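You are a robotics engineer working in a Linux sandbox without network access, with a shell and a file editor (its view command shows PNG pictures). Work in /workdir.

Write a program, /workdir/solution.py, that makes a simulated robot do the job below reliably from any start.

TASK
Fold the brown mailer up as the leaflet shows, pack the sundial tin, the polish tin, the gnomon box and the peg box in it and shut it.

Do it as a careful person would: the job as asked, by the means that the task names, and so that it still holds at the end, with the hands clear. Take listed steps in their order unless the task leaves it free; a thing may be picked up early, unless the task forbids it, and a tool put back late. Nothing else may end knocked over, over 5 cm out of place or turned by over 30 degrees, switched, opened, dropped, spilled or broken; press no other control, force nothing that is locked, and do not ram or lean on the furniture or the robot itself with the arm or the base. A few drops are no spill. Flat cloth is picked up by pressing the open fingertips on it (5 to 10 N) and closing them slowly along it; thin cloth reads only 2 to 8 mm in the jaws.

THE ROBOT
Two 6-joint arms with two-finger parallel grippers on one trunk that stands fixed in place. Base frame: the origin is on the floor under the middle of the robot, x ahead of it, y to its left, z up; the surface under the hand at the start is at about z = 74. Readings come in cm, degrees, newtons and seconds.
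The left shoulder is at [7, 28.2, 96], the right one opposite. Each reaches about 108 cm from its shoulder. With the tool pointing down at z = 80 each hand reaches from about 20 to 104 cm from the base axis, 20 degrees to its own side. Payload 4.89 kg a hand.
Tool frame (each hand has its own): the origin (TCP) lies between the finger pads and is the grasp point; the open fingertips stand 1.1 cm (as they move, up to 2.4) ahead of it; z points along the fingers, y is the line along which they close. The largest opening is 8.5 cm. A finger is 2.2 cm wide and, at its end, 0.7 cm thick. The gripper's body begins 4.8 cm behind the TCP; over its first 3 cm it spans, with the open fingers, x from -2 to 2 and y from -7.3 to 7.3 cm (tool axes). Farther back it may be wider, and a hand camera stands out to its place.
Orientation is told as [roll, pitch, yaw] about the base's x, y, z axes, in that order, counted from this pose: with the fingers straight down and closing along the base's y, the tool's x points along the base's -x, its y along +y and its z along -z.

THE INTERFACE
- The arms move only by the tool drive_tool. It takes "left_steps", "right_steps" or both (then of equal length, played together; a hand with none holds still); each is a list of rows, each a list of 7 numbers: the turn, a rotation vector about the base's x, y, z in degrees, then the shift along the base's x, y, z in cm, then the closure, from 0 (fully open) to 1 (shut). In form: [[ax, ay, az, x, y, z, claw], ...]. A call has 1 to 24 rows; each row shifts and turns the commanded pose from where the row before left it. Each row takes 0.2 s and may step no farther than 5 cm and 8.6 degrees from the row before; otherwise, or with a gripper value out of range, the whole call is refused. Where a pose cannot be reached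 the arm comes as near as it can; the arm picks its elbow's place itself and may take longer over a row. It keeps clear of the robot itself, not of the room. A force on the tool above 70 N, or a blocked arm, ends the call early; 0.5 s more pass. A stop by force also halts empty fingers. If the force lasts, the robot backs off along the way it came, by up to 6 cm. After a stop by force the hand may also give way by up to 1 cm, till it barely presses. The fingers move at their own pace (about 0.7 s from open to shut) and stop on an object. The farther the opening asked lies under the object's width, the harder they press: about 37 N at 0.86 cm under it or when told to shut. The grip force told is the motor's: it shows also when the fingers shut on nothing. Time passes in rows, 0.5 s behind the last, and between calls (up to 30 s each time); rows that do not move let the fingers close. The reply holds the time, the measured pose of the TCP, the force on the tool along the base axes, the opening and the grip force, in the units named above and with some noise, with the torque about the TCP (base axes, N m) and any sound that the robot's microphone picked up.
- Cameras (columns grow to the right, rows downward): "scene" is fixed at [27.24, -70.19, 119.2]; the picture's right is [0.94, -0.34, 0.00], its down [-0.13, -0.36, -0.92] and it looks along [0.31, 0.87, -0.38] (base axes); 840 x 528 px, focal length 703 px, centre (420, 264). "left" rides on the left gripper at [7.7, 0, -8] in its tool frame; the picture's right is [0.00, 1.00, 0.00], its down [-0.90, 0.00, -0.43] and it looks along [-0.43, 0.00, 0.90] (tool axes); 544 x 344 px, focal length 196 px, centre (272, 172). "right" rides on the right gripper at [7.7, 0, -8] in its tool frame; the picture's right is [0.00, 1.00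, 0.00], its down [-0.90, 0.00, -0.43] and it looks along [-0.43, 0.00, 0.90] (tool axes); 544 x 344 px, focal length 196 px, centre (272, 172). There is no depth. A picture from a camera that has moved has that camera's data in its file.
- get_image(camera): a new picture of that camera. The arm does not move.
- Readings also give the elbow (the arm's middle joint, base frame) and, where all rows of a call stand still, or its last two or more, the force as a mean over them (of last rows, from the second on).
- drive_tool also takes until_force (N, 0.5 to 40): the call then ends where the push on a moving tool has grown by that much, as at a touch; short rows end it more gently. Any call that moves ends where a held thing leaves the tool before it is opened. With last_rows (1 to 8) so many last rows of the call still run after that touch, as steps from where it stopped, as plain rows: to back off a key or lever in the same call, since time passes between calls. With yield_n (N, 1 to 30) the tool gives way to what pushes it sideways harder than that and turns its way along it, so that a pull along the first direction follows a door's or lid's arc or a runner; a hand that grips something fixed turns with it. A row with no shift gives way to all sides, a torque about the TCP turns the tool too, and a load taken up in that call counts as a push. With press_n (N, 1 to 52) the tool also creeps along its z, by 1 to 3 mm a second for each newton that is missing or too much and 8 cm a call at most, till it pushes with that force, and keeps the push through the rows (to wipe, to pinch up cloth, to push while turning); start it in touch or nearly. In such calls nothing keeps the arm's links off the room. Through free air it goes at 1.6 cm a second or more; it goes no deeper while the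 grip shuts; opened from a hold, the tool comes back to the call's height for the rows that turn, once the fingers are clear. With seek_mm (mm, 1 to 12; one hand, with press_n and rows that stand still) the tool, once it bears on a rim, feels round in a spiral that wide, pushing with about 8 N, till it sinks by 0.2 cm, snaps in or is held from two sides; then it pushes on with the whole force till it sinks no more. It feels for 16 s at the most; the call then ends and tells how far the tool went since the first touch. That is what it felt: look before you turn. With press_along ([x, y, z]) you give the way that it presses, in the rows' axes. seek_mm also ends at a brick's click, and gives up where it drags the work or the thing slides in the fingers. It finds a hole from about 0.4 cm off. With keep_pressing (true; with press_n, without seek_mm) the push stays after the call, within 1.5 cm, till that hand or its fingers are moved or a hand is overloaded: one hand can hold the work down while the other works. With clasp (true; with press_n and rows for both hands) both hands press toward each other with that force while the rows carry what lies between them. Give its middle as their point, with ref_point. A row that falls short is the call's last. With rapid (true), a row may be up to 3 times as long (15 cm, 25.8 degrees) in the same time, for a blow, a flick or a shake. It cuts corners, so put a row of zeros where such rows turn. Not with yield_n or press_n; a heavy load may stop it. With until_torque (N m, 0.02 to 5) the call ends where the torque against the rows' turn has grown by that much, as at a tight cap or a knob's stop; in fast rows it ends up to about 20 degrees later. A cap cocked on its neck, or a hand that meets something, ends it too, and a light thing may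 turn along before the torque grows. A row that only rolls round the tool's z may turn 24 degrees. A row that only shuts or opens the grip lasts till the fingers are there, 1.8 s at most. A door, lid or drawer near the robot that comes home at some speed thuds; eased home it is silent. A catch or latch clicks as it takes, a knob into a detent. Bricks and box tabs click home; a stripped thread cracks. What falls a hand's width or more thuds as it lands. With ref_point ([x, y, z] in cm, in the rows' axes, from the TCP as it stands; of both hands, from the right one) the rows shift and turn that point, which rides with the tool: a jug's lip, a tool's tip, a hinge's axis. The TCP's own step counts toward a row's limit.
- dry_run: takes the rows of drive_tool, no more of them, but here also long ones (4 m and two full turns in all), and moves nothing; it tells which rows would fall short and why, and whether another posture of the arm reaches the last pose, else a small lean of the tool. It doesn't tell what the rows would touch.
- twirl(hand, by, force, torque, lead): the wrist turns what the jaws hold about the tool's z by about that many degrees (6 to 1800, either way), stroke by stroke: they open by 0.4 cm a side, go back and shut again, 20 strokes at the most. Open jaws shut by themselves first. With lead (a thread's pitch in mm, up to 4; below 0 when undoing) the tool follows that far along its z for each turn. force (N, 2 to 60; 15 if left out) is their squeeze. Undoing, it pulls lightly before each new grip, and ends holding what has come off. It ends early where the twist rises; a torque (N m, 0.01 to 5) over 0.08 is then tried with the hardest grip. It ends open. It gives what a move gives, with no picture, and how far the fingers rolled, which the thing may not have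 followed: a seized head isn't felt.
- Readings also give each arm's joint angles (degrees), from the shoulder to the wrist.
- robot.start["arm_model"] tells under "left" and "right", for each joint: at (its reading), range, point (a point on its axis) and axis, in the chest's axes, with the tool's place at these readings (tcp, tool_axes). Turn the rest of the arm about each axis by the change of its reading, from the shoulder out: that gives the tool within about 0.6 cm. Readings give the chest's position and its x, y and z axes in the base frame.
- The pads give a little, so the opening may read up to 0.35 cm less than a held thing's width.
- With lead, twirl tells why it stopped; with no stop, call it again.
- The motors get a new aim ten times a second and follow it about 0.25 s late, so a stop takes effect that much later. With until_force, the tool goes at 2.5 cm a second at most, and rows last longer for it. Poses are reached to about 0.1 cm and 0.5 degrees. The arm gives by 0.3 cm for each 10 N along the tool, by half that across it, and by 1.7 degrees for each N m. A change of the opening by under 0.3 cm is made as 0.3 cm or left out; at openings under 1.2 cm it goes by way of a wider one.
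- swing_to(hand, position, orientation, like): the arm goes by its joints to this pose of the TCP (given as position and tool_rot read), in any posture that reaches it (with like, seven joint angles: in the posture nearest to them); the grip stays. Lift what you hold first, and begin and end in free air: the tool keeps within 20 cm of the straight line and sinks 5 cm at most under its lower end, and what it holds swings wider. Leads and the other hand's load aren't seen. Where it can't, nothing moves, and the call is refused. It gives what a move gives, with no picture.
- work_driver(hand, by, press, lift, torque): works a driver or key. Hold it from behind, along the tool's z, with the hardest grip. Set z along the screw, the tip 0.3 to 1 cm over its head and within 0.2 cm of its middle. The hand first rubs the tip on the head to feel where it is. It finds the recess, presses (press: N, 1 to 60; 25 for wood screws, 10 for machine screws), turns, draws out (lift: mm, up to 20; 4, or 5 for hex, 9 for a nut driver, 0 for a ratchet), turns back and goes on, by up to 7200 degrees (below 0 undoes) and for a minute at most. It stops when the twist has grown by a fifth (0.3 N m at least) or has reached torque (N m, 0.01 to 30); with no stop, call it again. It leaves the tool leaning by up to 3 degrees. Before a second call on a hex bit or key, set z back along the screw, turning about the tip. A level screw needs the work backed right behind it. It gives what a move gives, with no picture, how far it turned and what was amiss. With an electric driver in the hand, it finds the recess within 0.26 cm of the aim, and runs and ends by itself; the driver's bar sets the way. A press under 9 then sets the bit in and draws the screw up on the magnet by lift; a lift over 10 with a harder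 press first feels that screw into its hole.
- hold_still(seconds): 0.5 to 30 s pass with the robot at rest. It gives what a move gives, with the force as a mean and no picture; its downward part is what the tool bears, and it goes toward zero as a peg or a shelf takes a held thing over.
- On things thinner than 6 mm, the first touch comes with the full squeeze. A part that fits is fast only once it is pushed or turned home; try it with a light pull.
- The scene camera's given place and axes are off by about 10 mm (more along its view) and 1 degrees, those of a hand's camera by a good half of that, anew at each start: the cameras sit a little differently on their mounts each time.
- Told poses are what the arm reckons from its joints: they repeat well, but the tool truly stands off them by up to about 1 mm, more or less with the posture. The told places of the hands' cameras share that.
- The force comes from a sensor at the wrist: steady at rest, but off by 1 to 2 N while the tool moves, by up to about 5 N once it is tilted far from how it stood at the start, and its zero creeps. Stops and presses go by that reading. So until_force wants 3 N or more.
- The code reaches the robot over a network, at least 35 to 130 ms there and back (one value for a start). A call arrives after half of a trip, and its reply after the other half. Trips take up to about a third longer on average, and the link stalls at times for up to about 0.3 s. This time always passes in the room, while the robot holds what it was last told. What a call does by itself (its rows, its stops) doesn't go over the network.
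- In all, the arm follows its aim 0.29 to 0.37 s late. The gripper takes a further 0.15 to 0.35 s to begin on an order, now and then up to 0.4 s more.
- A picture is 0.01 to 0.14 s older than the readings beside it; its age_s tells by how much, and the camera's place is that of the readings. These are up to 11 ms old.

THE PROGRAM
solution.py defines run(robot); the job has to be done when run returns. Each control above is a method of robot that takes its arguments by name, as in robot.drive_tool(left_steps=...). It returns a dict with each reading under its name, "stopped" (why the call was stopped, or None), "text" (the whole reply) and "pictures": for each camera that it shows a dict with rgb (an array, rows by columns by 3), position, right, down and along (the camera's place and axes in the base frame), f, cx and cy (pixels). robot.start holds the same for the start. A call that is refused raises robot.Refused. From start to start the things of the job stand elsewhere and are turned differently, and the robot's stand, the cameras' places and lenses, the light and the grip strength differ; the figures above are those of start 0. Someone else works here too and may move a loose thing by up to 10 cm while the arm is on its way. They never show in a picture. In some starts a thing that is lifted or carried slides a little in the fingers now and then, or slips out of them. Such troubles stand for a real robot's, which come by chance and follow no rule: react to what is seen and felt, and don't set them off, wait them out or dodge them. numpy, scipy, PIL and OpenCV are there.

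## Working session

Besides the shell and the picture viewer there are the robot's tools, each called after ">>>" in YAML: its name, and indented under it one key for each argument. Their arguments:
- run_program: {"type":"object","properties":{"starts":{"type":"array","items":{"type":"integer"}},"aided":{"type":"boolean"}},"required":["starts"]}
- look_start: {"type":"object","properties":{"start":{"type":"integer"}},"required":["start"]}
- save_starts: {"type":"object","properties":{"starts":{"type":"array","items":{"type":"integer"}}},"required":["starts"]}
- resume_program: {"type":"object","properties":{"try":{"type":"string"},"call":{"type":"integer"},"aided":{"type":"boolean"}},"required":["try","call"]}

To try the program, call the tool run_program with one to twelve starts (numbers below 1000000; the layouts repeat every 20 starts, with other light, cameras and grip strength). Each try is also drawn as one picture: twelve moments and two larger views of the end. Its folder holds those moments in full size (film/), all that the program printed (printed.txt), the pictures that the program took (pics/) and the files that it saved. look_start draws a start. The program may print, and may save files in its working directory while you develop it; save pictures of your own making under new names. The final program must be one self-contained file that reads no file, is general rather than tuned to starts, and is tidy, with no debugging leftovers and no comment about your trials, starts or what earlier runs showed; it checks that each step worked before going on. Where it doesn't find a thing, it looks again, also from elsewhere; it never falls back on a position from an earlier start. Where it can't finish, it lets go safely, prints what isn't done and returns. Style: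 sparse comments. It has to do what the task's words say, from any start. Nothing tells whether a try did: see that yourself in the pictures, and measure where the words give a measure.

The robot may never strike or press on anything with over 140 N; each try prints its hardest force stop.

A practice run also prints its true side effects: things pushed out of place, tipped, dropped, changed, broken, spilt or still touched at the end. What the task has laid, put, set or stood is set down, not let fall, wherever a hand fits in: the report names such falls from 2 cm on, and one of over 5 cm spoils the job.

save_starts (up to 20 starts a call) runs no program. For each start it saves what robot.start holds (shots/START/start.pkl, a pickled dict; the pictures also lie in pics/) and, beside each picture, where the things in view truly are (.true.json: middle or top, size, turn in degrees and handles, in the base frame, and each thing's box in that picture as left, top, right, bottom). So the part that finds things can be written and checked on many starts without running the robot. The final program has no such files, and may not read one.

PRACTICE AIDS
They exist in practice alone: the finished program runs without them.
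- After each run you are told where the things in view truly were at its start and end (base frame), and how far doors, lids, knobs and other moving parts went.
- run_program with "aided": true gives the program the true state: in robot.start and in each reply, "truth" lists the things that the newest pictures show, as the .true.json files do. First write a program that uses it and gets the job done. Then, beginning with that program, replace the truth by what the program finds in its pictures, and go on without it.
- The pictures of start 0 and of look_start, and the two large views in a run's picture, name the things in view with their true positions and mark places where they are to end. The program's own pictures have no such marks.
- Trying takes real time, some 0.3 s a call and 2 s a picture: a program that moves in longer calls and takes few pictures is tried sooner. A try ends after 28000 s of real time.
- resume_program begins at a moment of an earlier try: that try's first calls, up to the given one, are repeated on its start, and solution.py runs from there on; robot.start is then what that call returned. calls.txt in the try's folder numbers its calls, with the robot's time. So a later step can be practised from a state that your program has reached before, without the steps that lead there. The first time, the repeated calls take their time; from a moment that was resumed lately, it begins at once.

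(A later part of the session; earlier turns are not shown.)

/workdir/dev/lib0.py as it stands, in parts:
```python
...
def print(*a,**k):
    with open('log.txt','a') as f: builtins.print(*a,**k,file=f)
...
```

```bash
cd /workdir && cat src/b_model.py src/c_view.py
```

```text
CARD = 0.3
HALF_DEPTH, HALF_WIDTH = 5.89, 9.32
WALL, STRIP, INNER = 5.81, 0.68, 5.65
EAR_X, WING_X = 9.0, 8.25
LID, TUCK = 11.46, 5.1
RIM = WALL + CARD
PIVOT = vec(0, 5.3, 0)

Panel = namedtuple("Panel", "parent hinge axis outline holes")


def cut_panels():
    """The flat blank. Each outline begins with the two ends of its crease."""
    panels = {}

    def add(name, parent, outline, holes=()):
        points = np.c_[outline, np.zeros(len(outline))]
        axis = unit(points[1] - points[0])
        axis *= np.sign(np.cross(axis, points.mean(0) - points[0])[2])
        panels[name] = Panel(parent, points[0], axis, points, [np.c_[h, np.zeros(len(h))] for h in holes])

    def mirrored(half, flip):
        half = np.array(half, float)
        return np.r_[half[:1] * flip, half, half[:0:-1] * flip]

    d, w = HALF_DEPTH, HALF_WIDTH
    rim, far, top = d + WALL, d + WALL + LID, w + WALL
    slot = np.array([(8.42, 1.9), (8.86, 1.9), (8.86, 4.35), (8.42, 4.35)])
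    ear = np.array([(0, 0.25), (0, 5.55), (2.75, 5.55), (5.56, 4.1), (5.56, 0.25)]) + (EAR_X, d)
    wing = np.array([(0, 0.1), (0, 10.75), (4.88, 8.97), (4.88, 4.8), (4.05, 2.95), (2.5, 1.25)]) + (WING_X, rim)
    tuck = np.array([(7.8, 0), (7.8, 3.0), (7.5, 4.0), (6.8, 4.75), (5.7, TUCK)]) + (0, far)
    inner = np.array([(0, 5.55), (INNER, 5.3), (INNER, 4.1), (5.93, 4), (5.93, 2.1), (INNER, 2)]) + (top + STRIP, 0)
    add("floor", None, mirrored([(w, -d), (w, d)], (-1, 1)), [slot * (k, j) for k in (-1, 1) for j in (-1, 1)])
    add("front", "floor", mirrored([(EAR_X, -d), (EAR_X, -rim), (1.2, -rim), (0.6, 1.05 - rim)], (-1, 1)))
    add("back", "floor", mirrored([(EAR_X, d), (EAR_X, rim)], (-1, 1)))
    add("lid", "back", mirrored([(WING_X, rim), (WING_X, far)], (-1, 1)))
    add("tuck", "lid", mirrored(tuck, (-1, 1)))
    for side, k in SIDE.items():
        add(side + " front ear", "front", ear * (k, -1))
        add(side + " back ear", "back", ear * (k, 1))
        add(side + " wing", "lid", wing * (k, 1))
        add(side + " outer", "floor", mirrored([(w, 6.04), (top, 6.04)], (1, -1)) * (k, 1))
        add(side + " strip", side + " outer", mirrored([(top, 5.55), (top + STRIP, 5.55)], (1, -1)) * (k, 1))
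        add(side + " inner", side + " strip", mirrored(inner, (1, -1)) * (k, 1))
    return panels


def edge_samples(panel, spacing=0.6):
    """Points along a panel's edges, with the edges' directions and outward normals."""
    points, along, outward = [], [], []
    for loop, sense in [(panel.outline, 1)] + [(hole, -1) for hole in panel.holes]:
        following = np.roll(loop, -1, 0)
        sense *= np.sign(np.cross(loop, following)[:, 2].sum())
        for a, b in zip(loop, following):
            count = int(np.linalg.norm(b - a) / spacing)
            for part in (np.arange(count) + 1) / (count + 1):
                points.append(a + part * (b - a))
                along.append(unit(b - a))
                outward.append(sense * np.cross(along[-1], EZ))
    return np.array(points), np.array(along), np.array(outward)


PANELS = cut_panels()
EDGES = {name: edge_samples(panel) for name, panel in PANELS.items()}


def placed_panels(state):
    """Turn and shift that take each flat panel to where it stands in the base frame."""
    placed = {"floor": (turn(state["yaw"] * EZ), vec(state["x"], state["y"], state["z"] + CARD / 2))}
    for name, panel in PANELS.items():
        if panel.parent:
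            R, t = placed[panel.parent]
            fold = turn(state[name] * panel.axis)
            placed[name] = R @ fold, t + R @ (panel.hinge - fold @ panel.hinge)
    return placed


def placed_edges(state):
    """All edge samples in the base frame: points, directions, outward normals, face normals."""
    parts = []
    for name, (R, t) in placed_panels(state).items():
        points, along, outward = EDGES[name]
        parts.append(np.stack([points @ R.T + t, along @ R.T, outward @ R.T, np.tile(R[:, 2], (len(points), 1))]))
    return np.concatenate(parts, 1)


CARD_WARMTH = 0.12
MOUNT = {"dx": 0.7, "dy": 0.7, "dz": 1.0, "rx": 1.0, "ry": 1.0, "rz": 1.0, "zoom": 0.01}
MAP_CELL = 0.4
MAP_X, MAP_Y = np.meshgrid(np.arange(8, 112, MAP_CELL), np.arange(-66, 70, MAP_CELL), indexing="ij")


def map_cells(points):
    """Column and row on the table map."""
    points = np.asarray(points)
    return np.stack([points[..., 1] - MAP_Y[0, 0], points[..., 0] - MAP_X[0, 0]], -1) / MAP_CELL


def fill(mask, corners, value=1):
    cv2.fillPoly(mask, [np.round(np.clip(corners, -2e4, 2e4) * 16).astype(np.int32)], value, shift=4)


def robot_balls(arms, hand):
    """Balls (centre, radius) that cover what this hand's camera can see of the robot."""
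    balls = []
    for h in HANDS:
        p, R, gap = arms.measured(h)
        tip, pad = tip_length(gap), gap / 2
        local = [(0, k * y, z, r) for k in (-1, 1) for y, z, r in (
            (pad + 0.4, tip - 0.7, 1.6), (pad + 0.6, tip - 2.3, 1.7), (pad + 1.2, tip - 4.2, 2.3),
            (pad / 2 + 3.4, -4.8, 2.6), (4.6, -6.5, 2.6), (1.5, -6.5, 3.0))]
        if h != hand:
            local += [(7.5, 0, -10, 4), (0, 0, -11, 6.5), (0, 0, -18, 6.5), (0, 0, -27, 12)]
            wrist, elbow = p - 27 * R[:, 2], vec(*arms.reply[h + "_elbow"])
            balls += [(wrist + part * (elbow - wrist), 13) for part in (0.25, 0.5, 0.75, 1)]
        balls += [(p + R @ ball[:3], ball[3]) for ball in local]
    return balls


class View:
    """One hand camera picture, with its colours taken relative to the bare table's."""

    def __init__(self, hand, picture, balls, state, tint=None):
        self.hand = hand
        self.position = vec(*picture["position"])
        self.axes = np.c_[picture["right"], picture["down"], picture["along"]]
        self.f, self.centre = picture["f"], vec(picture["cx"], picture["cy"]) - 0.5
        rgb = cv2.GaussianBlur(np.asarray(picture["rgb"], np.float32), (0, 0), 0.8) + 4
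        self.light = rgb.mean(2)
        self.shape = self.light.shape
        eye, rays = self.rays(state)
        self.clear = np.ones(self.shape, bool)
        for centre, radius in balls:
            reach = np.linalg.norm(centre - eye)
            if reach > radius:
                self.clear &= rays @ (centre - eye) < np.sqrt(reach ** 2 - radius ** 2)
        self.light /= np.percentile(self.light, 85)
        colour = np.log(rgb[..., :2] / rgb[..., 1:])
        self.tint = self.table_tint(colour) if tint is None else tint
        self.warm, self.yellow = np.moveaxis(colour - self.tint, 2, 0).astype(np.float32)
        self.card = np.clip(self.warm / CARD_WARMTH, 0, 1) * (self.warm < 0.4) * (abs(self.yellow - self.warm) < 0.16)

    def table_tint(self, colour):
        """The commonest bright colour that is not the card's."""
        bright = colour[self.clear & (self.light > 0.65)]
        bright = bright[bright[:, 0] < np.percentile(bright[:, 0], 25) + CARD_WARMTH / 2]
        return np.median(bright, 0)

    def camera(self, state):
        m = [state[self.hand + " " + key] for key in MOUNT]
        return self.position + self.axes @ m[:3], self.axes @ turn(m[3:6]), self.f * (1 + m[6] / 100)

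    def rays(self, state):
        eye, axes, f = self.camera(state)
        rows, columns = np.indices(self.shape)
        rays = np.dstack([columns - self.centre[0], rows - self.centre[1], np.full(self.shape, f)]) @ axes.T
        return eye, rays / np.linalg.norm(rays, axis=2, keepdims=True)

    def project(self, state, points):
        eye, axes, f = self.camera(state)
        seen = (points - eye) @ axes
        return self.centre + f * seen[..., :2] / np.maximum(seen[..., 2:], 0.5)

    @staticmethod
    def sample(image, pixels):
        return ndimage.map_coordinates(np.asarray(image, np.float32), [pixels[..., 1], pixels[..., 0]], order=1)

    def on_map(self, state, images, height=0.0):
        """The images as seen from straight above, if all they show lay at that height."""
        pixels = self.project(state, np.dstack([MAP_X, MAP_Y, np.full(MAP_X.shape, state["z"] + height)]))
        pixels = np.clip(pixels, -9, 9999).astype(np.float32)
        return [cv2.remap(np.asarray(image, np.float32), pixels, None, cv2.INTER_LINEAR) for image in images]

    def silhouette(self, state):
        mask = np.zeros(self.shape, np.uint8)
        for name, (R, t) in placed_panels(state).items():
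            fill(mask, self.project(state, PANELS[name].outline @ R.T + t))
            for hole in PANELS[name].holes:
                fill(mask, self.project(state, hole @ R.T + t), 0)
        return mask

    def evidence(self):
        """Per pixel, from -1 (surely not card) to 1 (surely card)."""
        return (2 * self.card - 1) * self.clear * np.clip(self.light * 2.5 - 0.5, 0, 1)

    def match_edges(self, state, reach):
        """Find the card's outline within reach pixels of where the state puts it."""
        points, along, outward, normals = placed_edges(state)
        pixels = self.project(state, points)
        tangent = self.project(state, points + 0.05 * along) - pixels
        across = tangent[:, ::-1] * (1, -1) / (np.linalg.norm(tangent, axis=1, keepdims=True) + 1e-9)

        def shift(by):
            return np.sum((self.project(state, points + 0.05 * by) - pixels) * across, 1, keepdims=True)

        across *= np.sign(shift(outward))
        facing = np.sign(np.sum((self.camera(state)[0] - points) * normals, 1, keepdims=True))
        lift = CARD / 4 * (facing + np.sign(shift(normals)))
        pixels = self.project(state, points + lift * normals)
        offsets = np.arange(-reach - 2, reach + 2.1, 0.5)
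        line = pixels[:, None] + offsets[:, None] * across[:, None]
        model = self.sample(self.silhouette(state), line)
        usable = (model[:, offsets > 1.6].max(1) < 0.5) & (model[:, offsets < -1.6].min(1) > 0.5)
        usable &= self.sample(self.clear, line).min(1) > 0.99
        usable &= self.sample(self.light, line[:, -4:]).min(1) > 0.45
        warm = self.sample(self.warm, line)
        inside, outside = warm[:, :4].mean(1), warm[:, -4:].mean(1)
        found = usable & (inside - outside > 0.06) & (abs(inside - 0.17) < 0.1) & (abs(outside - 0.01) < 0.08)
        share = (warm[found, 4:-4] - outside[found, None]) / (inside - outside)[found, None]
        offset = (np.clip(share, -0.1, 1.1).mean(1) - 0.5) * (2 * reach + 0.5)
        edge = np.sum(pixels[found] * across[found], 1) + offset
        return found, lift[found], across[found], edge, usable.sum()


Fit = namedtuple("Fit", "state share doubt")


def fit_outline(state, views, spread, reaches=(9, 6, 4, 3, 3)):
    """Adjust the values named in spread, each expected within its spread, to the card's outline."""
    keys, sigma = list(spread), vec(*spread.values())
    start = vec(*(state[key] for key in keys))
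    values = start.copy()

    def state_at(numbers):
        return {**state, **dict(zip(keys, numbers))}

    def misses(numbers):
        trial = state_at(numbers)
        points, _, _, normals = placed_edges(trial)
        return np.concatenate([np.sum(view.project(trial, points[found] + lift * normals[found]) * across, 1) - edge
                               for view, (found, lift, across, edge, _) in zip(views, matches)])

    for reach in reaches:
        matches = [view.match_edges(state_at(values), reach) for view in views]
        miss = misses(values)
        slope = np.stack([(misses(values + nudge) - miss) / 0.01 for nudge in 0.01 * np.eye(len(keys))], 1)
        change = np.zeros(len(keys))
        for scale in (reach / 2, reach / 4, reach / 6):
            weight = 1 / (1 + ((miss + slope @ change) / scale) ** 2) ** 2
            stiffness = slope.T @ (slope * weight[:, None]) + np.diag(sigma ** -2)
            change = -np.linalg.solve(stiffness, slope.T @ (weight * miss) + (values - start) / sigma ** 2)
        values += change
    share = np.sum(abs(miss + slope @ change) < 1.2) / max(sum(match[-1] for match in matches), 30)
    return Fit(state_at(values), share, dict(zip(keys, np.sqrt(np.diag(np.linalg.inv(stiffness))))))


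def search_place(state, views, yaws):
    """Coarse search for the mailer, folded as in the state, over the whole table."""
    evidence = [np.fft.rfft2(view.on_map(state, [view.evidence()], CARD)[0]) for view in views]
    best = (-np.inf, state)
    for yaw in yaws:
        trial = {**state, "yaw": yaw}
        score = np.fft.irfft2(sum(seen * np.fft.rfft2(view.on_map(state, [view.silhouette(trial)], CARD)[0]).conj()
                                  for view, seen in zip(views, evidence)), MAP_X.shape)
        dx, dy = MAP_CELL * wrap(vec(*np.unravel_index(score.argmax(), score.shape)), vec(*score.shape))
        if score.max() > best[0]:
            best = score.max(), {**trial, "x": state["x"] + dx, "y": state["y"] + dy}
    return best[1]


def first_state():
    state = {"x": 52.0, "y": 0.0, "z": TABLE_GUESS, "yaw": 0.0}
    state.update({name: 0.0 for name in PANELS})
    state.update({hand + " " + key: 0.0 for hand in HANDS for key in MOUNT})
    return state
```

```bash
cd /workdir && cat dev/st_aided_ok.py
```

```text
SG={'left':-1,'right':1}
def up(X,h,d=9): X.b.go(**{h:(X.b.p[h]+[0,0,d],None,None)},step=2)
def holds(X,h,x,y,lean=30,press=1.6,g=4):
    c,s=cs(lean); k=SG[h]; z=(-k*s,0,-c); xx=(k,0,0)
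    X.b.go(**{h:[X.G((x,y,10),z,xx,g,0,1.1),X.G((x,y,.9),z,xx,g,0,1.1)]},step=3); X.b.free(h)
    X.b.go(**{h:X.G((x,y,.3-press),z,xx,g,0,1.1)},step=.25); X.show('holds')
class Flap:
    def __init__(s,X,h,H,u,r,xx,g=4,tilt=6):
        s.X,s.h,s.H,s.u,s.r,s.xx,s.g,s.tilt=X,h,H,u,r,xx,g,tilt
    def at(s,r,a,dz=-.15,tilt=None,g=None):
        c,n=cs(s.tilt if tilt is None else tilt); z=-n*s.u-c*EZ; g=s.g if g is None else g
        sg=np.sign(frame(z,s.xx)[:,1]@s.u); c,n=cs(a)
        return s.X.G(s.H+r*(c*s.u+n*EZ)+dz*(c*EZ-n*s.u),z,s.xx,g,sg*g/2)
    def go(s,w,**k): return s.X.b.go(**{s.h:w},**k)
    def F(s): return (s.X.M.T@s.X.b.last[s.h+'_force'])@s.u
    def lift(s,push,low):
        b=s.X.b; o='left' if s.h=='right' else 'right'; p0=b.p[o].copy()
        O=lambda f: (p0+s.X.M@s.u*f/22,None,None)
        def engage(push):
            s.go(s.at(s.r+.6,0,.4)); b.free(s.h); s.go(s.at(s.r+.6,0,-.22),step=.12)
            f0=s.F(); r=s.r-push/24
            for i in range(6):
                b.go(**{s.h:s.at(r,0,-.22),o:O(push)},step=.15)
                if s.F()-f0>push-1.5: break
                r-=min(.3,(push-s.F()+f0)/22)
            s.X.show(f'eng {r:.2f}'); return r
        s.go(s.at(s.r+.6,0,10))
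        if push:
            r=engage(push)
            s.go([s.at(r-a/150,a) for a in range(5,31,5)]); s.X.show(30)
            b.go(**{s.h:[s.at(r,22),s.at(s.r-.2,18),s.at(s.r+.6,16)],o:[O(push),O(0)]},step=.4); s.X.show('set')
        r=engage(11)
        w=lambda a: np.interp(a,[35,65],[1,0])
        for a0 in (0,30,60):
            aa=range(a0+5,a0+31,5)
            b.go(**{s.h:[s.at(r,a) for a in aa],o:[O(9*w(a)) for a in aa]}); s.X.show(a0+30)
        s.go(s.at(low,90),step=.5); s.X.show('low')
    def pinch(s,low):
        s.go([s.at(low,90,-.15,0,g) for g in (3,2,1)]+[s.at(low,90,0,0,0)]*4); s.X.show('pinch')
    def pull(s,L,low,angs,ext=.15,g=0):
        p,R,c=s.at(low,90,0,0,0)
        return [(p+s.X.M@((L+ext)*(cs(a)[0]*s.u+cs(a)[1]*EZ)-L*s.u),R,claw(g)) for a in angs]
def hold(X,h,x,y,lean,press=1.1,g=5):
    c,s=cs(lean); z=(0,s,-c); xx=(0,-1,0)
    X.b.go(**{h:[X.G((x,y,10),z,xx,g,0,1.1),X.G((x,y,.9),z,xx,g,0,1.1)]},step=3); X.b.free(h)
    X.b.go(**{h:X.G((x,y,.3-press),z,xx,g,0,1.1)},step=.2); X.show('hold')
def park(X,h,y=0,z=16,g=4):
    k=SG[h]; return X.G((k*19,y,z),(0,0,-1),(k,0,0),g)
def back(X):
    b=X.b
    b.go(right=park(X,'right',20))
    holds(X,'left',-2,17.5); X.upd()
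    f=Flap(X,'right',A(3,23.16,.15),EY,5.1,EX)
    f.lift(11,2.5); f.pinch(2.5)
    up(X,'left'); hold(X,'left',0,-4.5,38)
    f.go(f.pull(17.27,2.5,np.arange(4,101,4))); X.show('100')
    for a in (110,120,128):
        f.go(f.pull(17.27,2.5,[a-5,a]),step=.6); X.show(a)
    wait(b,15); X.show()
    f.go(f.pull(17.27,2.5,np.arange(122,69,-4))); X.show('rest')
    f.go(f.pull(17.27,2.5,[70]*3,g=4)); up(X,'right',5); up(X,'left'); X.show('free'); X.upd()
def front(X):
    b=X.b
    b.go(right=park(X,'right',5,25)); b.go(right=park(X,'right',-10))
    holds(X,'left',-4,2.9); X.upd()
    f=Flap(X,'right',A(3,-5.89,.15),-EY,5.8,EX)
    f.lift(18,4.3); X.upd()
    f.go([f.at(4.3,a) for a in range(95,131,5)]); X.show('over')
    wait(b,15); X.show()
    f.go([f.at(np.interp(a,[60,90],[6,4.3]),a) for a in range(120,50,-5)]); X.show('rest')
    up(X,'right',6); X.upd()
FING=np.array([(x,y*k,z) for x in(-1.1,1.1) for k in(-1,1) for y,z in((.45,0),(1.25,-.7))])
def ear(X,h,j,wall=68,top=140):
    k=SG[h]; c,s=cs(wall); u=A(0,j*c,s); n=A(0,-j*s,c); xx=(k,0,0)
    def at(a,e=3.8,out=0):
        z=(-k*.55,np.interp(a,[-20,30],[0,.25])*(j>0),-.83); Fg=FING@frame(z,xx).T
        c,s=cs(a); m=-s*k*EX+c*n
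        q=A(k*9,j*5.89,.15)+2.6*u+e*(c*k*EX+s*n)
        q=q-m*(.15+max(Fg@m)); q=q+u*max(0,1.6-q[2])/u[2]
        return X.G(q+out*A(k,0,.8),z,xx,0)
    X.b.go(**{h:[at(-30,4.2,7),at(-30,4.2)]},step=3)
    X.b.go(**{h:[at(a) for a in range(-10,top+1,15)]},step=.8); X.show('ear')
    wait(X.b,4)
    X.b.go(**{h:[at(a) for a in range(top,60,-15)]},step=.8); X.show('rest')
    X.b.go(**{h:at(65,3.8,7)},step=3)
def side(X,h):
    k=SG[h]; b=X.b
    f=Flap(X,h,A(k*15.5,0,.15),k*EX,6.0,-EY)
    def engage(push,dz):
        f.go(f.at(6.6,0,.4)); b.free(h); f.go(f.at(6.6,0,dz),step=.12)
        f0=f.F(); r=6-push/28
        for i in range(6):
            f.go(f.at(r,0,dz),step=.15)
            if f.F()-f0>push-1.5: break
            r-=min(.3,(push-f.F()+f0)/22)
        X.show(f'eng {r:.2f}'); return r
    f.go(f.at(6.6,0,12)); r=engage(9,-.22)
    f.go([f.at(np.interp(a,[15,40],[r,r+.1]),a) for a in range(6,43,4)]); X.show('42')
    f.go([f.at(r+.1,36),f.at(r+.3,28),f.at(6.6,22)],step=.3); X.show('set')
    f.tilt=18; r=engage(6,-.02)
    f.H[0]=k*9.32
    for a0 in (0,30,60):
        f.go([f.at(np.interp(a,[0,15,45,85],[r+6.18,r+5.95,r+5.6,8.8]),a,0) for a in np.arange(a0+3,a0+31+3*(a0>50),3)]); X.show(a0+30)
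    wait(b,8); X.show()
    f.go([f.at(np.interp(a,[50,85],[11.5,8.8]),a,0) for a in np.arange(87,45,-4)]+[f.at(13,42,0)],step=.6); X.show('rest')
    up(X,h,7)
def draw(X,h,lean=15,a0=66):
    k=SG[h]; b=X.b; c,s=cs(lean); z=(-k*s,0,-c); xx=(k,0,0)
    def at(a,dz=0,e=4.4):
        c,s=cs(a); r=5.6-(e-2.6)*1.2/2.7
        y=5.89+r*c-e*s; zz=.15+r*s+e*c
        return X.G((k*np.interp(a,[66,80],[9.6,9]),0,zz+dz),z,xx,2*(y-.3))
    b.go(**{h:[at(a0,9),at(a0,.8)]},step=2); b.free(h)
    b.go(**{h:at(a0,-.35)},step=.15); X.show('touch')
    b.go(**{h:[at(a,-.35) for a in range(a0+3,91,3) for _ in range(3)]}); X.show('drawn')
    b.go(**{h:at(90,-.8)},step=.15); X.show('pressed')
def roll(X,h,y=-1):
    k=SG[h]; b=X.b; z=(0,0,-1); xx=-EY
    def at(xi,xo,zz): return X.G((k*(xi+xo)/2,y,zz),z,xx,xo-xi)
    def arc(a,dx=0,dz=0):
        c,s=cs(a); xi=9.32+12*c+1.4+dx; return at(xi,xi+5.5,12*s-1.7+dz)
    go=lambda w,**kw: b.go(**{h:w},**kw)
    go([arc(30,1,11),arc(30,1)])
    go([arc(a) for a in range(33,91,3)]); X.show('up')
    go(at(9,14.5,8.5),step=.5); X.show('lean')
    go(at(5.6,11.1,6.9),step=.5); X.show('over')
    go(at(5.4,10.9,5.2),step=.3); X.show('down')
    for a in (20,35,50,62):
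        c,s=cs(a); go([at(8.64-3.3*c-.15*s,np.interp(a,[20,50],[10,9.55]),5.97-3.3*s+.15*c)]*2,step=.3); X.show(a)
    go([at(6,9.6,2.8)]*3+[at(6,9.6,1.2)],step=.3); X.show('low')
    for xi,zz in((7,1.15),(7.5,1.1),(8,1.1),(8.4,1.1)):
        go([at(xi,9.5,zz)]*3); X.show(xi)
    go([at(8.55,9.45,1.1)]*5); X.show('pinch')
    go([at(8.2,9.8,1.1)]*3)
    go([at(7,10.5,1.1)]*3); X.show('open')

def seat(X,h,lean=0,y=0,press=1.1,dx=0,x=9.1):
    k=SG[h]; c,s=cs(lean); at=lambda z: X.G((k*x,y,z),(-k*s,0,-c),(k,0,0),4,0,dx)
    X.b.go(**{h:[at(10),at(6.8)]}); X.b.free(h)
    X.b.go(**{h:at(6.12-press)},step=.15); X.show('seat')
def wing(X,h,lid=88,top=158):
    k=SG[h]; c,s=cs(lid); u=A(0,c,s); n=A(0,-s,c); xx=(k,0,0)
    def at(a,e=3.4,out=0):
        z=(-k*.77,np.interp(a,[70,150],[0,.4]),-.64); Fg=FING@frame(z,xx).T
        c,s=cs(a); m=-s*k*EX+c*n
        q=A(k*8.25,5.95,5.95)+3.8*u+e*(c*k*EX+s*n)
        q=q-m*(.15+max(Fg@m))
        return X.G(q+out*A(k,0,.5),z,xx,0)
    X.b.go(**{h:[at(90,5,10),at(-20,3.6,6),at(-20,3.6)]},step=3)
    for a0 in (0,60,120):
        X.b.go(**{h:[at(min(a,top)) for a in range(a0,a0+46,15)]},step=.6); X.show('wing')
    wait(X.b,2)
    X.b.go(**{h:[at(a) for a in range(top,70,-15)]},step=.8); X.show('rest')
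    X.b.go(**{h:at(70,3.4,7)},step=3)
def lidpt(ph,t,s,x):
    c,n=cs(ph); c2,n2=cs(ph-t)
    return A(x,5.95-11.46*c-s*c2,5.96+11.46*n+s*n2),A(0,-c2,n2),A(0,n2,c2)
def tuck(X,h='right',x=2.5):
    k=SG[h]; go=lambda w,**kw: X.b.go(**{h:w},**kw)
    def at(ph,t,s,g):
        q,d,n=lidpt(ph,t,s,k*x); return X.G(q,-d,k*EX,g)
    go([at(92,2,9,6),at(92,2,1.6,6)],step=2)
    go([at(92,2,1.6,g) for g in (5,4,3,2,1,0,0,0)]); X.show('pinch')
    go([at(92+t/10,t,1.6,0) for t in range(8,50,6)]); X.show('tw')
    go([at(92+t/10,t,1.6,0) for t in range(50,93,6)]); X.show('tw')
    wait(X.b,2)
    go([at(92+(t-50)/5,t,1.6,0) for t in range(86,49,-6)]); X.show('back')
    go([at(92,50,1.6,2.5)]*3+[at(92,50,7,2.5)],step=1.5); X.show('free')
def shut(X,h='right',x=1):
    k=SG[h]; go=lambda w,**kw: X.b.go(**{h:w},**kw)
    def onlid(ph,sl,off=0):
        q,d,n=lidpt(ph,0,-sl,k*x); return q+n*(.15+off)
    def rear(q,lean,g):
        c,s=cs(lean); z=(0,-s,-c); return X.G(q,z,k*EX,g,np.sign(frame(z,k*EX)[1,1])*g/2)
    def vee(ph,t,sl=4,st=2.8,off=0):
        q=onlid(ph,sl); p,d,n=lidpt(ph,t,st,k*x); v=p+n*(.15+off)-q
        return rear(q,np.degrees(np.arctan2(v[2],-v[1])),np.linalg.norm(v))
    go([rear(onlid(90,-7,1.5),0,8.4),rear(onlid(90,2,1.5),0,8.4)],step=2)
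    for p0 in (88,70,52):
        go([rear(onlid(p,2),np.interp(p,[35,60],[15,0]),8.4) for p in range(p0,p0-18,-3)],step=.6); X.show(p0-15)
    go([vee(35,40,4,3.2,.5)]*2,step=.5); X.show('vee')
    for t0 in (50,82):
        go([vee(35,t) for t in range(t0,t0+33,4) for _ in (0,1)]); X.show(t0+32)
    go([vee(p,114) for p in range(34,22,-1)]); X.show(23); X.b.pic(h)
    go([vee(p,90+p) for p in range(22,16,-1)]); X.show(17)
    go([rear(onlid(17,4),l,g) for l,g in((-20,4.9),(-14,5.5),(-8,6),(-2,7),(3,8))]); X.show('open')
    for p in (10,4,2,0,-1):
        go(rear(onlid(p,2.5),3,8),step=.2); X.show(p)
    wait(X.b,10)
    go(rear(onlid(0,2.5,6),3,8),step=.5); X.show('rel'); wait(X.b,10); X.show('rel')
```

```bash
cd /workdir && cat dev/lib0.py; cat dev/t2.py
```

```text
import re, numpy as np, cv2, pickle, time
from scipy.spatial.transform import Rotation as Rot
np.set_printoptions(precision=2,suppress=True,linewidth=200)
R0=np.diag([-1.,1,-1])
def rpy(r,p,y): return Rot.from_euler('xyz',[r,p,y],degrees=True).as_matrix()@R0
def unit(v): v=np.array(v,float); return v/np.linalg.norm(v)
def frame(z,x):
    z=unit(z); y=unit(np.cross(z,x)); return np.c_[np.cross(y,z),y,z]
def rv(axis,deg): return Rot.from_rotvec(unit(axis)*np.radians(deg)).as_matrix()
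class B:
    def __init__(s,robot):
        s.r=robot; s.last=robot.start; s.p={};s.R={};s.c={}; s.T={}
        for h in('left','right'):
            s.sync(h); s.c[h]=float(np.clip(1-s.last[h+'_finger_gap']/8.5,0,1))
            if s.c[h]>.93: s.c[h]=1.
        s.note(s.last)
    def note(s,o):
        snd=[l for l in o.get('text','').split('\n') if not l.startswith(('left','right','chest','time','stopped'))]
        if snd and 'time_s' in o and o is not s.r.start: print('  TXT',o['time_s'],*[l[:120] for l in snd])
        t=o.get('truth')
        if t:
            if isinstance(t,dict): t=t['things']
            for x in t: s.T[x['name']]=x
            s.seen=t
    def sync(s,h):
        s.p[h]=np.array(s.last[h+'_position']); s.R[h]=rpy(*s.last[h+'_tool_rot'])
    def go(s,left=None,right=None,step=4,turn=8,**kw):
        W={h:(w if isinstance(w,list) else [w]) for h,w in(('left',left),('right',right)) if w is not None}
        H=('left','right'); cur={h:(s.p[h],s.R[h],s.c[h]) for h in H}; path=[]
        for i in range(max(map(len,W.values()))):
            D={};n=1
            for h in H:
                p,R,c=W[h][min(i,len(W[h])-1)] if h in W else (None,)*3
                p=cur[h][0] if p is None else np.array(p,float);R=cur[h][1] if R is None else R;c=cur[h][2] if c is None else c
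                w=Rot.from_matrix(R@cur[h][1].T).as_rotvec(degrees=True);d=p-cur[h][0]
                n=max(n,int(np.ceil(np.linalg.norm(w)/turn)),int(np.ceil(np.linalg.norm(d)/step)));D[h]=(w,d,c)
            path+=[{h:(cur[h][0]+D[h][1]*k/n,Rot.from_rotvec(D[h][0]*k/n,degrees=True).as_matrix()@cur[h][1],D[h][2]) for h in H} for k in range(1,n+1)]
            cur=path[-1]
        hs=list(W); s.moved=hs[-1:]
        while path:
            rows={h+'_steps':[] for h in hs}
            for q in path[:24]:
                for h in hs:
                    p,R,c=q[h]; rows[h+'_steps'].append([*map(float,Rot.from_matrix(R@s.R[h].T).as_rotvec(degrees=True)),*map(float,p-s.p[h]),float(np.clip(c,0,1))])
                    s.p[h],s.R[h],s.c[h]=q[h]
            s.last=s.r.drive_tool(**rows,**kw); s.note(s.last); st=s.last['stopped']
            if not st and 'short by' not in s.last['text']: path=path[24:]; continue
            'left the tool' in (st or '') or print('STOP',(st or '')[:75],[l for l in s.last['text'].split('\n') if 'short by' in l])
            for h in H: s.sync(h)
            if st and 'left the tool' in st:
                m=re.search(r'row (\d+)',st); path=path[min(int(m[1]) if m else 24,len(path))-1:]; hs=H; continue
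            if not st or 'limit' in st: raise SystemError('stop')
            break
        for h in W:
            if np.linalg.norm(s.last[h+'_force'])<2.5 and abs(np.array(s.last[h+'_position'])-s.p[h]).max()>.25: s.free(h)
        return s.last
    def free(s,h):
        d=np.array(s.last[h+'_position'])-s.p[h]
        if abs(d).max()>.13: print('resync',h,d); s.p[h]=s.p[h]+np.where(abs(d)>.13,d,0)
    def show(s,tag=''):
        o=s.last
        print(tag,'t',o['time_s'],*[f"| {h[0]} {o[h+'_position']} F{o[h+'_force']} g{o[h+'_finger_gap']}" for h in('left','right')],{k:v for k,v in o.items() if 'sound' in k or 'heard' in k} or '')
    def pic(s,cam,name=None):
        o=s.r.get_image(camera=cam); s.note(o); p=o['pictures'][cam]
        if name: pickle.dump(dict(p),open(name+'.pkl','wb'))
        return p
    def ang(s):
        print('   ',{x['name'][13:]:x['now'] for x in s.seen if 'now' in x}, [(x['centre'],x['yaw'],x['tilt']) for x in s.seen if x['name']=='brown mailer'])
TIP=2.36
class Box:
    def __init__(s,b): s.b=b; s.upd()
    def upd(s):
        T=s.b.T; m=T['brown mailer']; a=np.radians(m['yaw'])
        s.o=np.array([m['centre'][0],m['centre'][1],74.]); s.M=rv([0,0,1],m['yaw'])
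    def P(s,tip,z=(0,0,-1),x=(0,-1,0),c=1):
        R=s.M@frame(z,x); return (s.o+s.M@np.array(tip,float)-R[:,2]*TIP,R,c)
    def show(s,tag='',hs=('left','right')):
        o=s.b.last; r=''
        for h in s.b.moved:
            R=rpy(*o[h+'_tool_rot']); r+=f" | {h[0]} {s.M.T@(o[h+'_position']+R[:,2]*tipl(o[h+'_finger_gap'])-s.o)} F{np.round(s.M.T@o[h+'_force'],1)} g{o[h+'_finger_gap']}"
        A={''.join(w[0] for w in x['name'][13:].split()):x['now'] for x in s.b.seen if 'now' in x }
        old=s.__dict__.setdefault('old',{}); A={k:round(v) for k,v in A.items() if abs(v-old.get(k,0))>1 or k in getattr(s,'watch',())}; old.update(A)
        m=[(*np.round(s.M.T@(x['centre']-s.o),1).tolist(),x['yaw'],x['tilt']) for x in s.b.seen if x['name']=='brown mailer']
        m=[q[:2]+q[3:] for q in m if q!=old.get('m')]+[old.update(m=q) or '' for q in m]
        snd=[l for l in o['text'].split('\n') if not l.startswith(('left','right','chest','time','stopped'))]
        print(tag,r,A,*m)
def cs(a): return np.cos(np.radians(a)),np.sin(np.radians(a))
import builtins
def print(*a,**k):
    with open('log.txt','a') as f: builtins.print(*a,**k,file=f)
def tipl(g):
    return TIP-5.715*(np.cos(np.arcsin(.04))-np.cos(np.arcsin((g/2-.6)/5.715)))
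def claw(g): return 1-g/8.53
def G(s,pt,z,x,g,dy=0,dx=0):
    "point (dx,dy) of the tip plane at pt"
    R=s.M@frame(z,x); return (s.o+s.M@np.array(pt,float)-R@[dx,dy,tipl(g)],R,claw(g))
Box.G=G
def upd(s):
    S={x['name'][13:]:x for x in s.b.seen if x['name'].startswith('brown')}
    m=S.get('') or s.b.T['brown mailer']; ys=[m['yaw']]
    for n,off in(('front wall',180),('back wall',0),('lid',0),('tuck flap',0),('left outer wall',90),('right outer wall',-90),('left inner wall',90),('right inner wall',-90)):
        if n in S:
            a=np.degrees(np.arctan2(S[n]['axis'][1],S[n]['axis'][0]))-off; ys=[m['yaw'],m['yaw']+(a-m['yaw']+180)%360-180]; ys.append(ys[-1])
    s.o=np.array([m['centre'][0],m['centre'][1],74.]); s.M=rv([0,0,1],np.mean(ys))
Box.upd=upd
A=lambda *a: np.array(a,float)
EX,EY,EZ=np.eye(3)
def wait(b,t): b.last=b.r.hold_still(seconds=t); b.note(b.last)
def run(robot):
    b=B(robot); X=Box(b)
    seat(X,'right',15,-1,1.4,0,9.47)
    wing(X,'left')
    up(X,'right',4); X.upd(); seat(X,'left',20,-1.5,1.4,-.5,9.47)
    wing(X,'right'); X.watch=('l','tf')
    b.go(right=park(X,'right',3,28))
    tuck(X); b.pic('scene')
    shut(X); up(X,'left'); X.show(); b.pic('scene'); b.pic('right')
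```

View /workdir/start0/pics/000_scene.png

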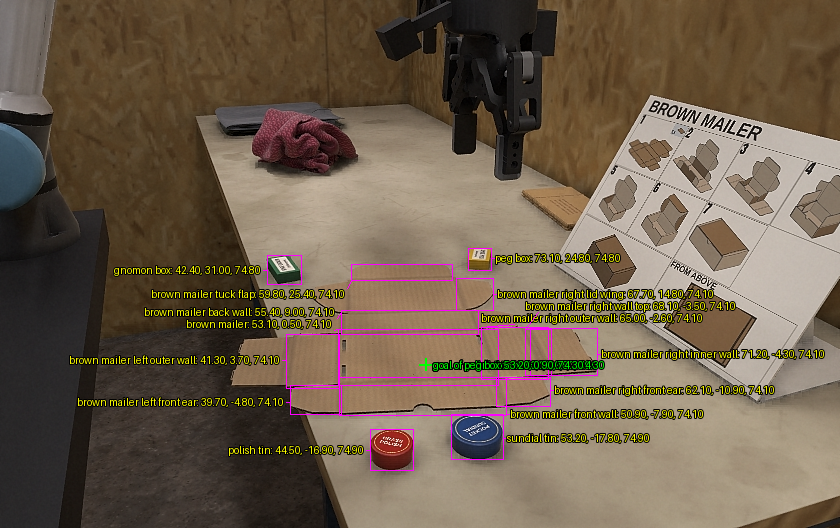

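```bash
cd /workdir && cat dev/survey.py dev/off.py dev/cal.py dev/tab.py mont.py R G L; python3 dev/tab.py; ls runs/038_start2 runs/038_start2/pics
```

```text
import pickle
def run(robot):
    a=Arms(robot); out=[]
    p=robot.start['pictures']['right']; m=a.measured('right')
    mp=m.R.T@(vec(*p['position'])-m.p); mR=m.R.T@np.c_[p['right'],p['down'],p['along']]
    def view(eye,target,back):
        F=frame(target-eye,back); R=np.c_[F[:,1],-F[:,0],F[:,2]]@mR.T
        R=Rotation.from_matrix(R).as_matrix()
        return Pose(eye-R@mp,R,OPEN)
    T={}
    def note(o):
        t=o['truth']; t=t['things'] if isinstance(t,dict) else t
        for x in t: T[x['name']]=x
    note(robot.start)
    def shot(f):
        a.move({h:[f(-SIDE[h])]*3 for h in HANDS})
        for h in HANDS:
            o=robot.get_image(camera=h); note(o)
            out.append((h,dict(o['pictures'][h]),{k:v for k,v in a.reply.items() if k!='truth'}))
    shot(lambda k: view(vec(58,k*17,120),vec(60,k*15,74),-EX))
    m=T['brown mailer']; c=vec(*m['centre'][:2],74)+turn(EZ*m['yaw'])@vec(0,5,0)
    shot(lambda k: view(c+vec(-2,k*26,30),c+vec(-2,k*6,0),k*EY))
    shot(lambda k: view(c+vec(-12,k*15,24),c+vec(2,k*8,0),-EX))
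    shot(lambda k: view(c+vec(0,k*17,20),c+vec(0,k*14,0),k*EY-.3*EX))
    pickle.dump((out,T),open('survey.pkl','wb'))
import glob,pickle,sys,time
for _f in sorted(glob.glob('/workdir/src/*.py')): exec(compile(open(_f).read(),_f,'exec'))
np.set_printoptions(precision=2,suppress=True,linewidth=200)
class FakeRobot:
    def __init__(s,r): s.start=r
def mkview(rec,state,tints):
    h,p,r=rec[:3]; v=View(h,p,robot_balls(Arms(FakeRobot(r)),h),state,tints.get(h)); tints.setdefault(h,v.tint); v.rgb=p['rgb']; return v
def true_pose(T):
    m=T['brown mailer']; a=m['yaw']; c=np.array(m['centre'][:2]); num=den=0
    for n,off in(('front wall',-90),('lid',90),('tuck flap',90),('left inner wall',180),('right inner wall',0),('left wall top',180),('right wall top',0),('left outer wall',180),('right outer wall',0)):
        if 'brown mailer '+n in T:
            d=np.array(T['brown mailer '+n]['centre'][:2])-c; w=d@d; num+=w*wrap(np.degrees(np.arctan2(d[1],d[0]))-off-a); den+=w
    return vec(*c,a+num/(den+30))
def overlay(v,state,scale=1):
    im=(255*(v.rgb[...,::-1]/255.)**.7).astype('uint8'); im[~v.clear]//=2; im=cv2.resize(im,None,fx=scale,fy=scale,interpolation=cv2.INTER_CUBIC)
    for n,(R,t) in placed_panels(state).items():
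        for l in [PANELS[n].outline]+PANELS[n].holes:
            cv2.polylines(im,[np.round(((v.project(state,l@R.T+t)+.5)*scale-.5)*16).astype('int32')],True,(0,255,0),1,cv2.LINE_AA,4)
    f=v.match_edges(state,3)[0]
    for q in (v.project(state,placed_edges(state)[0][f])+.5)*scale: cv2.circle(im,tuple(q.astype(int).tolist()),1,(0,0,255),-1)
    return im
def grid(ims,n,out='/workdir/m.png'):
    ims=list(ims)
    while len(ims)%n: ims.append(ims[0]*0)
    cv2.imwrite(out,np.vstack([np.hstack(ims[i:i+n]) for i in range(0,len(ims),n)]))
exec(open('dev/off.py').read())
ALL=[]
for f in sorted(glob.glob('runs/038*/survey.pkl')):
    out,T=pickle.load(open(f,'rb')); t0=time.time(); s=first_state(); tints={}
    V=[mkview(r,s,tints) for r in out]; tp=true_pose(T)
    err=lambda s: vec(s['x']-tp[0],s['y']-tp[1],wrap(s['yaw']-tp[2]),s['z']-74)
    s=search_place(s,V[:2],range(0,360,6)); e0=err(s)
    sp={'x':3,'y':3,'yaw':6,**{h+' '+k:v for h in HANDS for k,v in MOUNT.items()}}
    s1=fit_outline(s,V[:2],sp).state; s.update({k:s1[k] for k in('x','y','yaw')})
    F=fit_outline(s,V,{**sp,'z':1},(16,12,9,6,4,3,3)); s=F.state
    print(f[9:16],e0[:3],err(s),round(F.share,2),*[vec(*[s[h+' '+k] for k in MOUNT]) for h in HANDS],round(time.time()-t0,1))
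    ALL.append((s,[mkview(r,s,tints) for r in out],T))
print({k:round(v,2) for k,v in F.doubt.items()}.values())
pickle.dump([a[0] for a in ALL],open('dev/cal.pkl','wb'))
X,Y=np.meshgrid(np.arange(-2,23,1/36),np.arange(29.5,-13,-1/36)); acc=0;w=0
for s,V,T in ALL:
    R,t=placed_panels(s)['floor']
    for v in V[2:]:
        for k in(-1,1):
            P=np.dstack([k*X,Y,X*0+.1])@R.T+t; px=v.project(s,P).clip(-9,999).astype('f'); d=np.linalg.norm(P-v.position,axis=2)
            ww=cv2.remap((v.clear&(v.light>.3)).astype('f'),px,None,1)*(20/d)**6; acc=acc+ww*cv2.remap(v.warm,px,None,1); w=w+ww
im=cv2.cvtColor(np.clip(60+acc/w*1200,0,255).astype('uint8'),8)
for p in PANELS.values():
    for l in [p.outline]+p.holes: cv2.polylines(im,[np.round(np.c_[l[:,0]+2,29.5-l[:,1]]*36*16).astype('int32')],True,(0,0,255),1,16,4)
cv2.imwrite('m.png',np.rot90(im))
import pickle,json,numpy as np
from scipy.spatial.transform import Rotation as Rot
np.set_printoptions(precision=1,suppress=True,linewidth=200)
for i in range(20):
    d=pickle.load(open(f'shots/{i}/start.pkl','rb')); o=f'{i:2d} '
    for h in('right',):
        R=Rot.from_euler('xyz',d[h+'_tool_rot'],degrees=True).as_matrix()@np.diag([-1,1,-1.]); p=d['pictures'][h]
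        a=R.T@p['along']; o+=f"{R.T@(np.array(p['position'])-d[h+'_position'])} {np.degrees(np.arctan2(-a[0],a[2])):.0f} f{p['f']:.0f}/{d['pictures']['left']['f']:.0f} {p['rgb'].shape[:2]} R{np.round(d['right_position'])} L{np.round(d['left_position'])} ch{d['chest position'][2]:.0f}"
    T={}
    for c in('scene','left','right'):
        for x in json.load(open(f'shots/{i}/pics/000_{c}.true.json'))['things']: T[x['name']]=x
    m=T['brown mailer']
    print(o.replace('. ',' ').replace('.]',']'),m['centre'],m['yaw'],m['size'][:2],*[np.round(T[n]['centre'][:2]).astype(int) for n in('sundial tin','polish tin','gnomon box','peg box')])
import sys,cv2,numpy as np,glob
# usage: mont.py cols width files...
def mont(files,cols,w,crop=None,out='/workdir/m.png'):
    ims=[]
    for f in files:
        im=cv2.imread(f)
        if crop and im.shape[1]>600: im=im[crop[1]:crop[3],crop[0]:crop[2]]
        h=int(im.shape[0]*w/im.shape[1]) if not ims else ims[0].shape[0]
        im=cv2.resize(im,(w,h),interpolation=cv2.INTER_CUBIC if w>im.shape[1] else cv2.INTER_AREA)
        im=(255*(im/255.)**.7).astype('uint8')
        cv2.putText(im,f.split('/')[-1][:-4],(4,14),0,.45,(0,255,255),1); ims.append(im)
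    while len(ims)%cols: ims.append(ims[0]*0)
    cv2.imwrite(out,np.vstack([np.hstack(ims[i:i+cols]) for i in range(0,len(ims),cols)]))
if __name__=='__main__':
    a=sys.argv[1:];crop=None
    if ',' in a[0]: crop=list(map(int,a.pop(0).split(',')))
    mont(a[2:],int(a[0]),int(a[1]),crop)
#!/bin/bash
cat /workdir/dev/lib0.py /workdir/dev/st.py /workdir/dev/t2.py > /workdir/solution.py
#!/bin/bash
cat $(/workdir/L)/log.txt | sed 's/ g0.0//g; s/  */ /g; s/\[ /[/g' | tr -d "'"
#!/bin/bash
ls -d /workdir/runs/* | tail -1
 0 [ 7.7 -0.1 -8 ] 25 f196/196 (344, 544) R[ 54 -15 103] L[ 69  33 107] ch96 [53.1, 0.5, 74.1] -15.0 [18.6, 11.8] [ 53 -18] [ 44 -17] [42 31] [73 25]
 1 [ 7.7 -0  -8 ] 25 f196/196 (344, 544) R[ 52 -22 104] L[60 23 98] ch96 [53.3, -0.7, 74.1] -92.0 [18.6, 11.8] [ 81 -21] [ 70 -25] [61 28] [73 32]
 2 [ 7.7  0  -8 ] 25 f196/196 (344, 544) R[ 63 -39  97] L[ 55  13 107] ch96 [49.6, -10.6, 74.1] 138.0 [18.6, 11.8] [ 47 -38] [ 69 -30] [67 25] [43 19]
 3 [ 7.7  0.1 -8 ] 25 f196/196 (344, 544) R[ 59 -45 102] L[ 63  18 103] ch96 [51.7, -8.8, 74.1] -112.0 [18.6, 11.8] [ 52 -41] [ 62 -37] [47 16] [70 12]
 4 [ 7.7 -0  -8 ] 26 f196/196 (344, 544) R[ 62 -47 100] L[ 66  15 103] ch96 [56.8, -15.2, 74.1] -118.0 [18.6, 11.8] [ 57 -45] [ 75 -44] [69 25] [49 11]
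 5 [ 7.6  0.1 -8 ] 26 f196/196 (344, 544) R[ 54 -15 106] L[ 61  35 104] ch96 [55.2, 2.4, 74.1] -80.0 [18.6, 11.8] [ 52 -32] [ 45 -20] [44 29] [66 30]
 6 [ 7.7  0  -8 ] 26 f196/196 (344, 544) R[ 68 -28  98] L[ 71  28 100] ch96 [49.8, 5.4, 74.1] -175.0 [18.6, 11.8] [ 56 -26] [ 57 -42] [47 25] [57 28]
 7 [ 7.7 -0.1 -8 ] 26 f196/196 (344, 544) R[ 63 -18 100] L[ 50  25 108] ch96 [64.1, 8.7, 74.1] 146.0 [18.6, 11.8] [ 64 -33] [ 61 -24] [55 32] [69 30]
 8 [ 7.8 -0.1 -8 ] 26 f196/196 (344, 544) R[ 62 -24 104] L[ 53  28 102] ch96 [46.4, 2.8, 74.1] -77.0 [18.6, 11.8] [ 38 -20] [ 53 -27] [50 26] [41 31]
 9 [ 7.7 -0  -8 ] 25 f196/196 (344, 544) R[ 71 -37  99] L[ 67  27 107] ch96 [43.9, -4.1, 74.1] -57.0 [18.6, 11.8] [ 55 -26] [ 34 -24] [70 27] [47 29]
10 [ 7.8 -0  -8 ] 26 f196/196 (344, 544) R[ 49 -35 107] L[ 54  15 100] ch96 [57.1, -12.6, 74.1] -22.0 [18.6, 11.8] [ 49 -34] [ 62 -34] [40 13] [63 25]
11 [ 7.7  0  -8 ] 25 f196/196 (344, 544) R[ 53 -18 108] L[ 58  31 104] ch96 [40.9, 3.1, 74.1] -67.0 [18.6, 11.8] [ 46 -27] [ 59 -14] [44 39] [59 27]
12 [ 7.7 -0.1 -8 ] 25 f196/196 (344, 544) R[ 55 -27 105] L[ 53  17 106] ch96 [66.8, -7.7, 74.1] 80.0 [18.6, 11.8] [ 64 -36] [ 80 -32] [53 16] [66 30]
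13 [ 7.7  0  -8 ] 26 f196/196 (344, 544) R[ 69 -22 102] L[ 56  23 101] ch96 [59.0, -1.6, 74.1] 44.0 [18.6, 11.8] [ 55 -32] [ 86 -18] [70 26] [50 31]
14 [ 7.7 -0.1 -8 ] 26 f196/196 (344, 544) R[ 52 -31 108] L[ 57  18 101] ch96 [53.9, -9.5, 74.1] -101.0 [18.6, 11.8] [ 62 -39] [ 53 -38] [57 21] [66 29]
15 [ 7.7  0  -8 ] 25 f196/196 (344, 544) R[ 56  -5 106] L[ 53  44 103] ch96 [56.8, 8.4, 74.1] -64.0 [18.6, 11.8] [ 48 -19] [45 -7] [61 44] [48 40]
16 [ 7.7 -0.1 -8 ] 25 f196/196 (344, 544) R[ 66 -40 105] L[69 27 99] ch96 [56.8, -8.8, 74.1] -70.0 [18.6, 11.8] [ 70 -32] [ 50 -38] [59 31] [68 18]
17 [ 7.7  0.1 -8 ] 26 f196/196 (344, 544) R[ 55 -13 101] L[ 69  39 106] ch96 [53.3, 12.0, 74.1] 178.0 [18.6, 11.8] [ 49 -30] [ 39 -23] [40 32] [49 33]
18 [ 7.7 -0  -8 ] 26 f196/196 (344, 544) R[ 52 -21 102] L[ 65  28 102] ch96 [55.9, -6.7, 74.1] -89.0 [18.6, 11.8] [ 54 -35] [ 67 -26] [55 34] [60 23]
19 [ 7.7  0.1 -8 ] 25 f196/196 (344, 544) R[ 57 -32  98] L[60 18 98] ch96 [47.2, -4.0, 74.1] -100.0 [18.6, 11.8] [ 57 -28] [ 38 -32] [67 38] [71 14]
runs/038_start2:
calls.txt
film
film.png
pics
printed.txt
solution.py
survey.pkl

runs/038_start2/pics:
000_left.json
000_left.png
000_right.json
000_right.png
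000_scene.json
000_scene.png
002_left.json
002_left.png
003_right.json
003_right.png
006_left.json
006_left.png
007_right.json
007_right.png
009_left.json
009_left.png
010_right.json
010_right.png
013_left.json
013_left.png
014_right.json
014_right.png
```

```bash
cd /workdir && python3 mont.py 4 460 $(for s in 2 8 11 12 15 17; do echo runs/038_start$s/pics/002_left.png runs/038_start$s/pics/003_right.png; done); python3 - <<'E'
import json
d=json.load(open('/workdir/shots/0/pics/000_scene.true.json'))
print(d.keys())
for x in d['things']:
    if 'mailer ' not in x['name'] or 'lid' == x['name'][-3:]: print(x)
for k in d:
    if k!='things': print(k,d[k])
E
```

```text
dict_keys(['time_s', 'things'])
{'name': 'brown mailer', 'centre': [53.1, 0.5, 74.1], 'size': [18.6, 11.8, 0.3], 'yaw': -15.0, 'tilt': 0, 'foot_top_z': [74.0, 74.3], 'box': [338, 329, 498, 385]}
{'name': 'sundial tin', 'centre': [53.2, -17.8, 74.9], 'size': [5.2, 5.2, 1.8], 'yaw': -164.0, 'tilt': 0, 'foot_top_z': [74.0, 75.8], 'box': [451, 414, 503, 459]}
{'name': 'polish tin', 'centre': [44.5, -16.9, 74.9], 'size': [4.2, 4.2, 1.8], 'yaw': -37.0, 'tilt': 0, 'foot_top_z': [74.0, 75.8], 'box': [370, 429, 413, 470]}
{'name': 'gnomon box', 'centre': [42.4, 31.0, 74.8], 'size': [6.8, 3.6, 1.7], 'yaw': 95.0, 'tilt': 0, 'foot_top_z': [74.0, 75.7], 'box': [267, 255, 301, 284]}
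{'name': 'peg box', 'centre': [73.1, 24.8, 74.8], 'size': [5.2, 3.4, 1.7], 'yaw': -119.0, 'tilt': 0, 'foot_top_z': [74.0, 75.7], 'box': [468, 248, 491, 270]}
time_s 0.0
```

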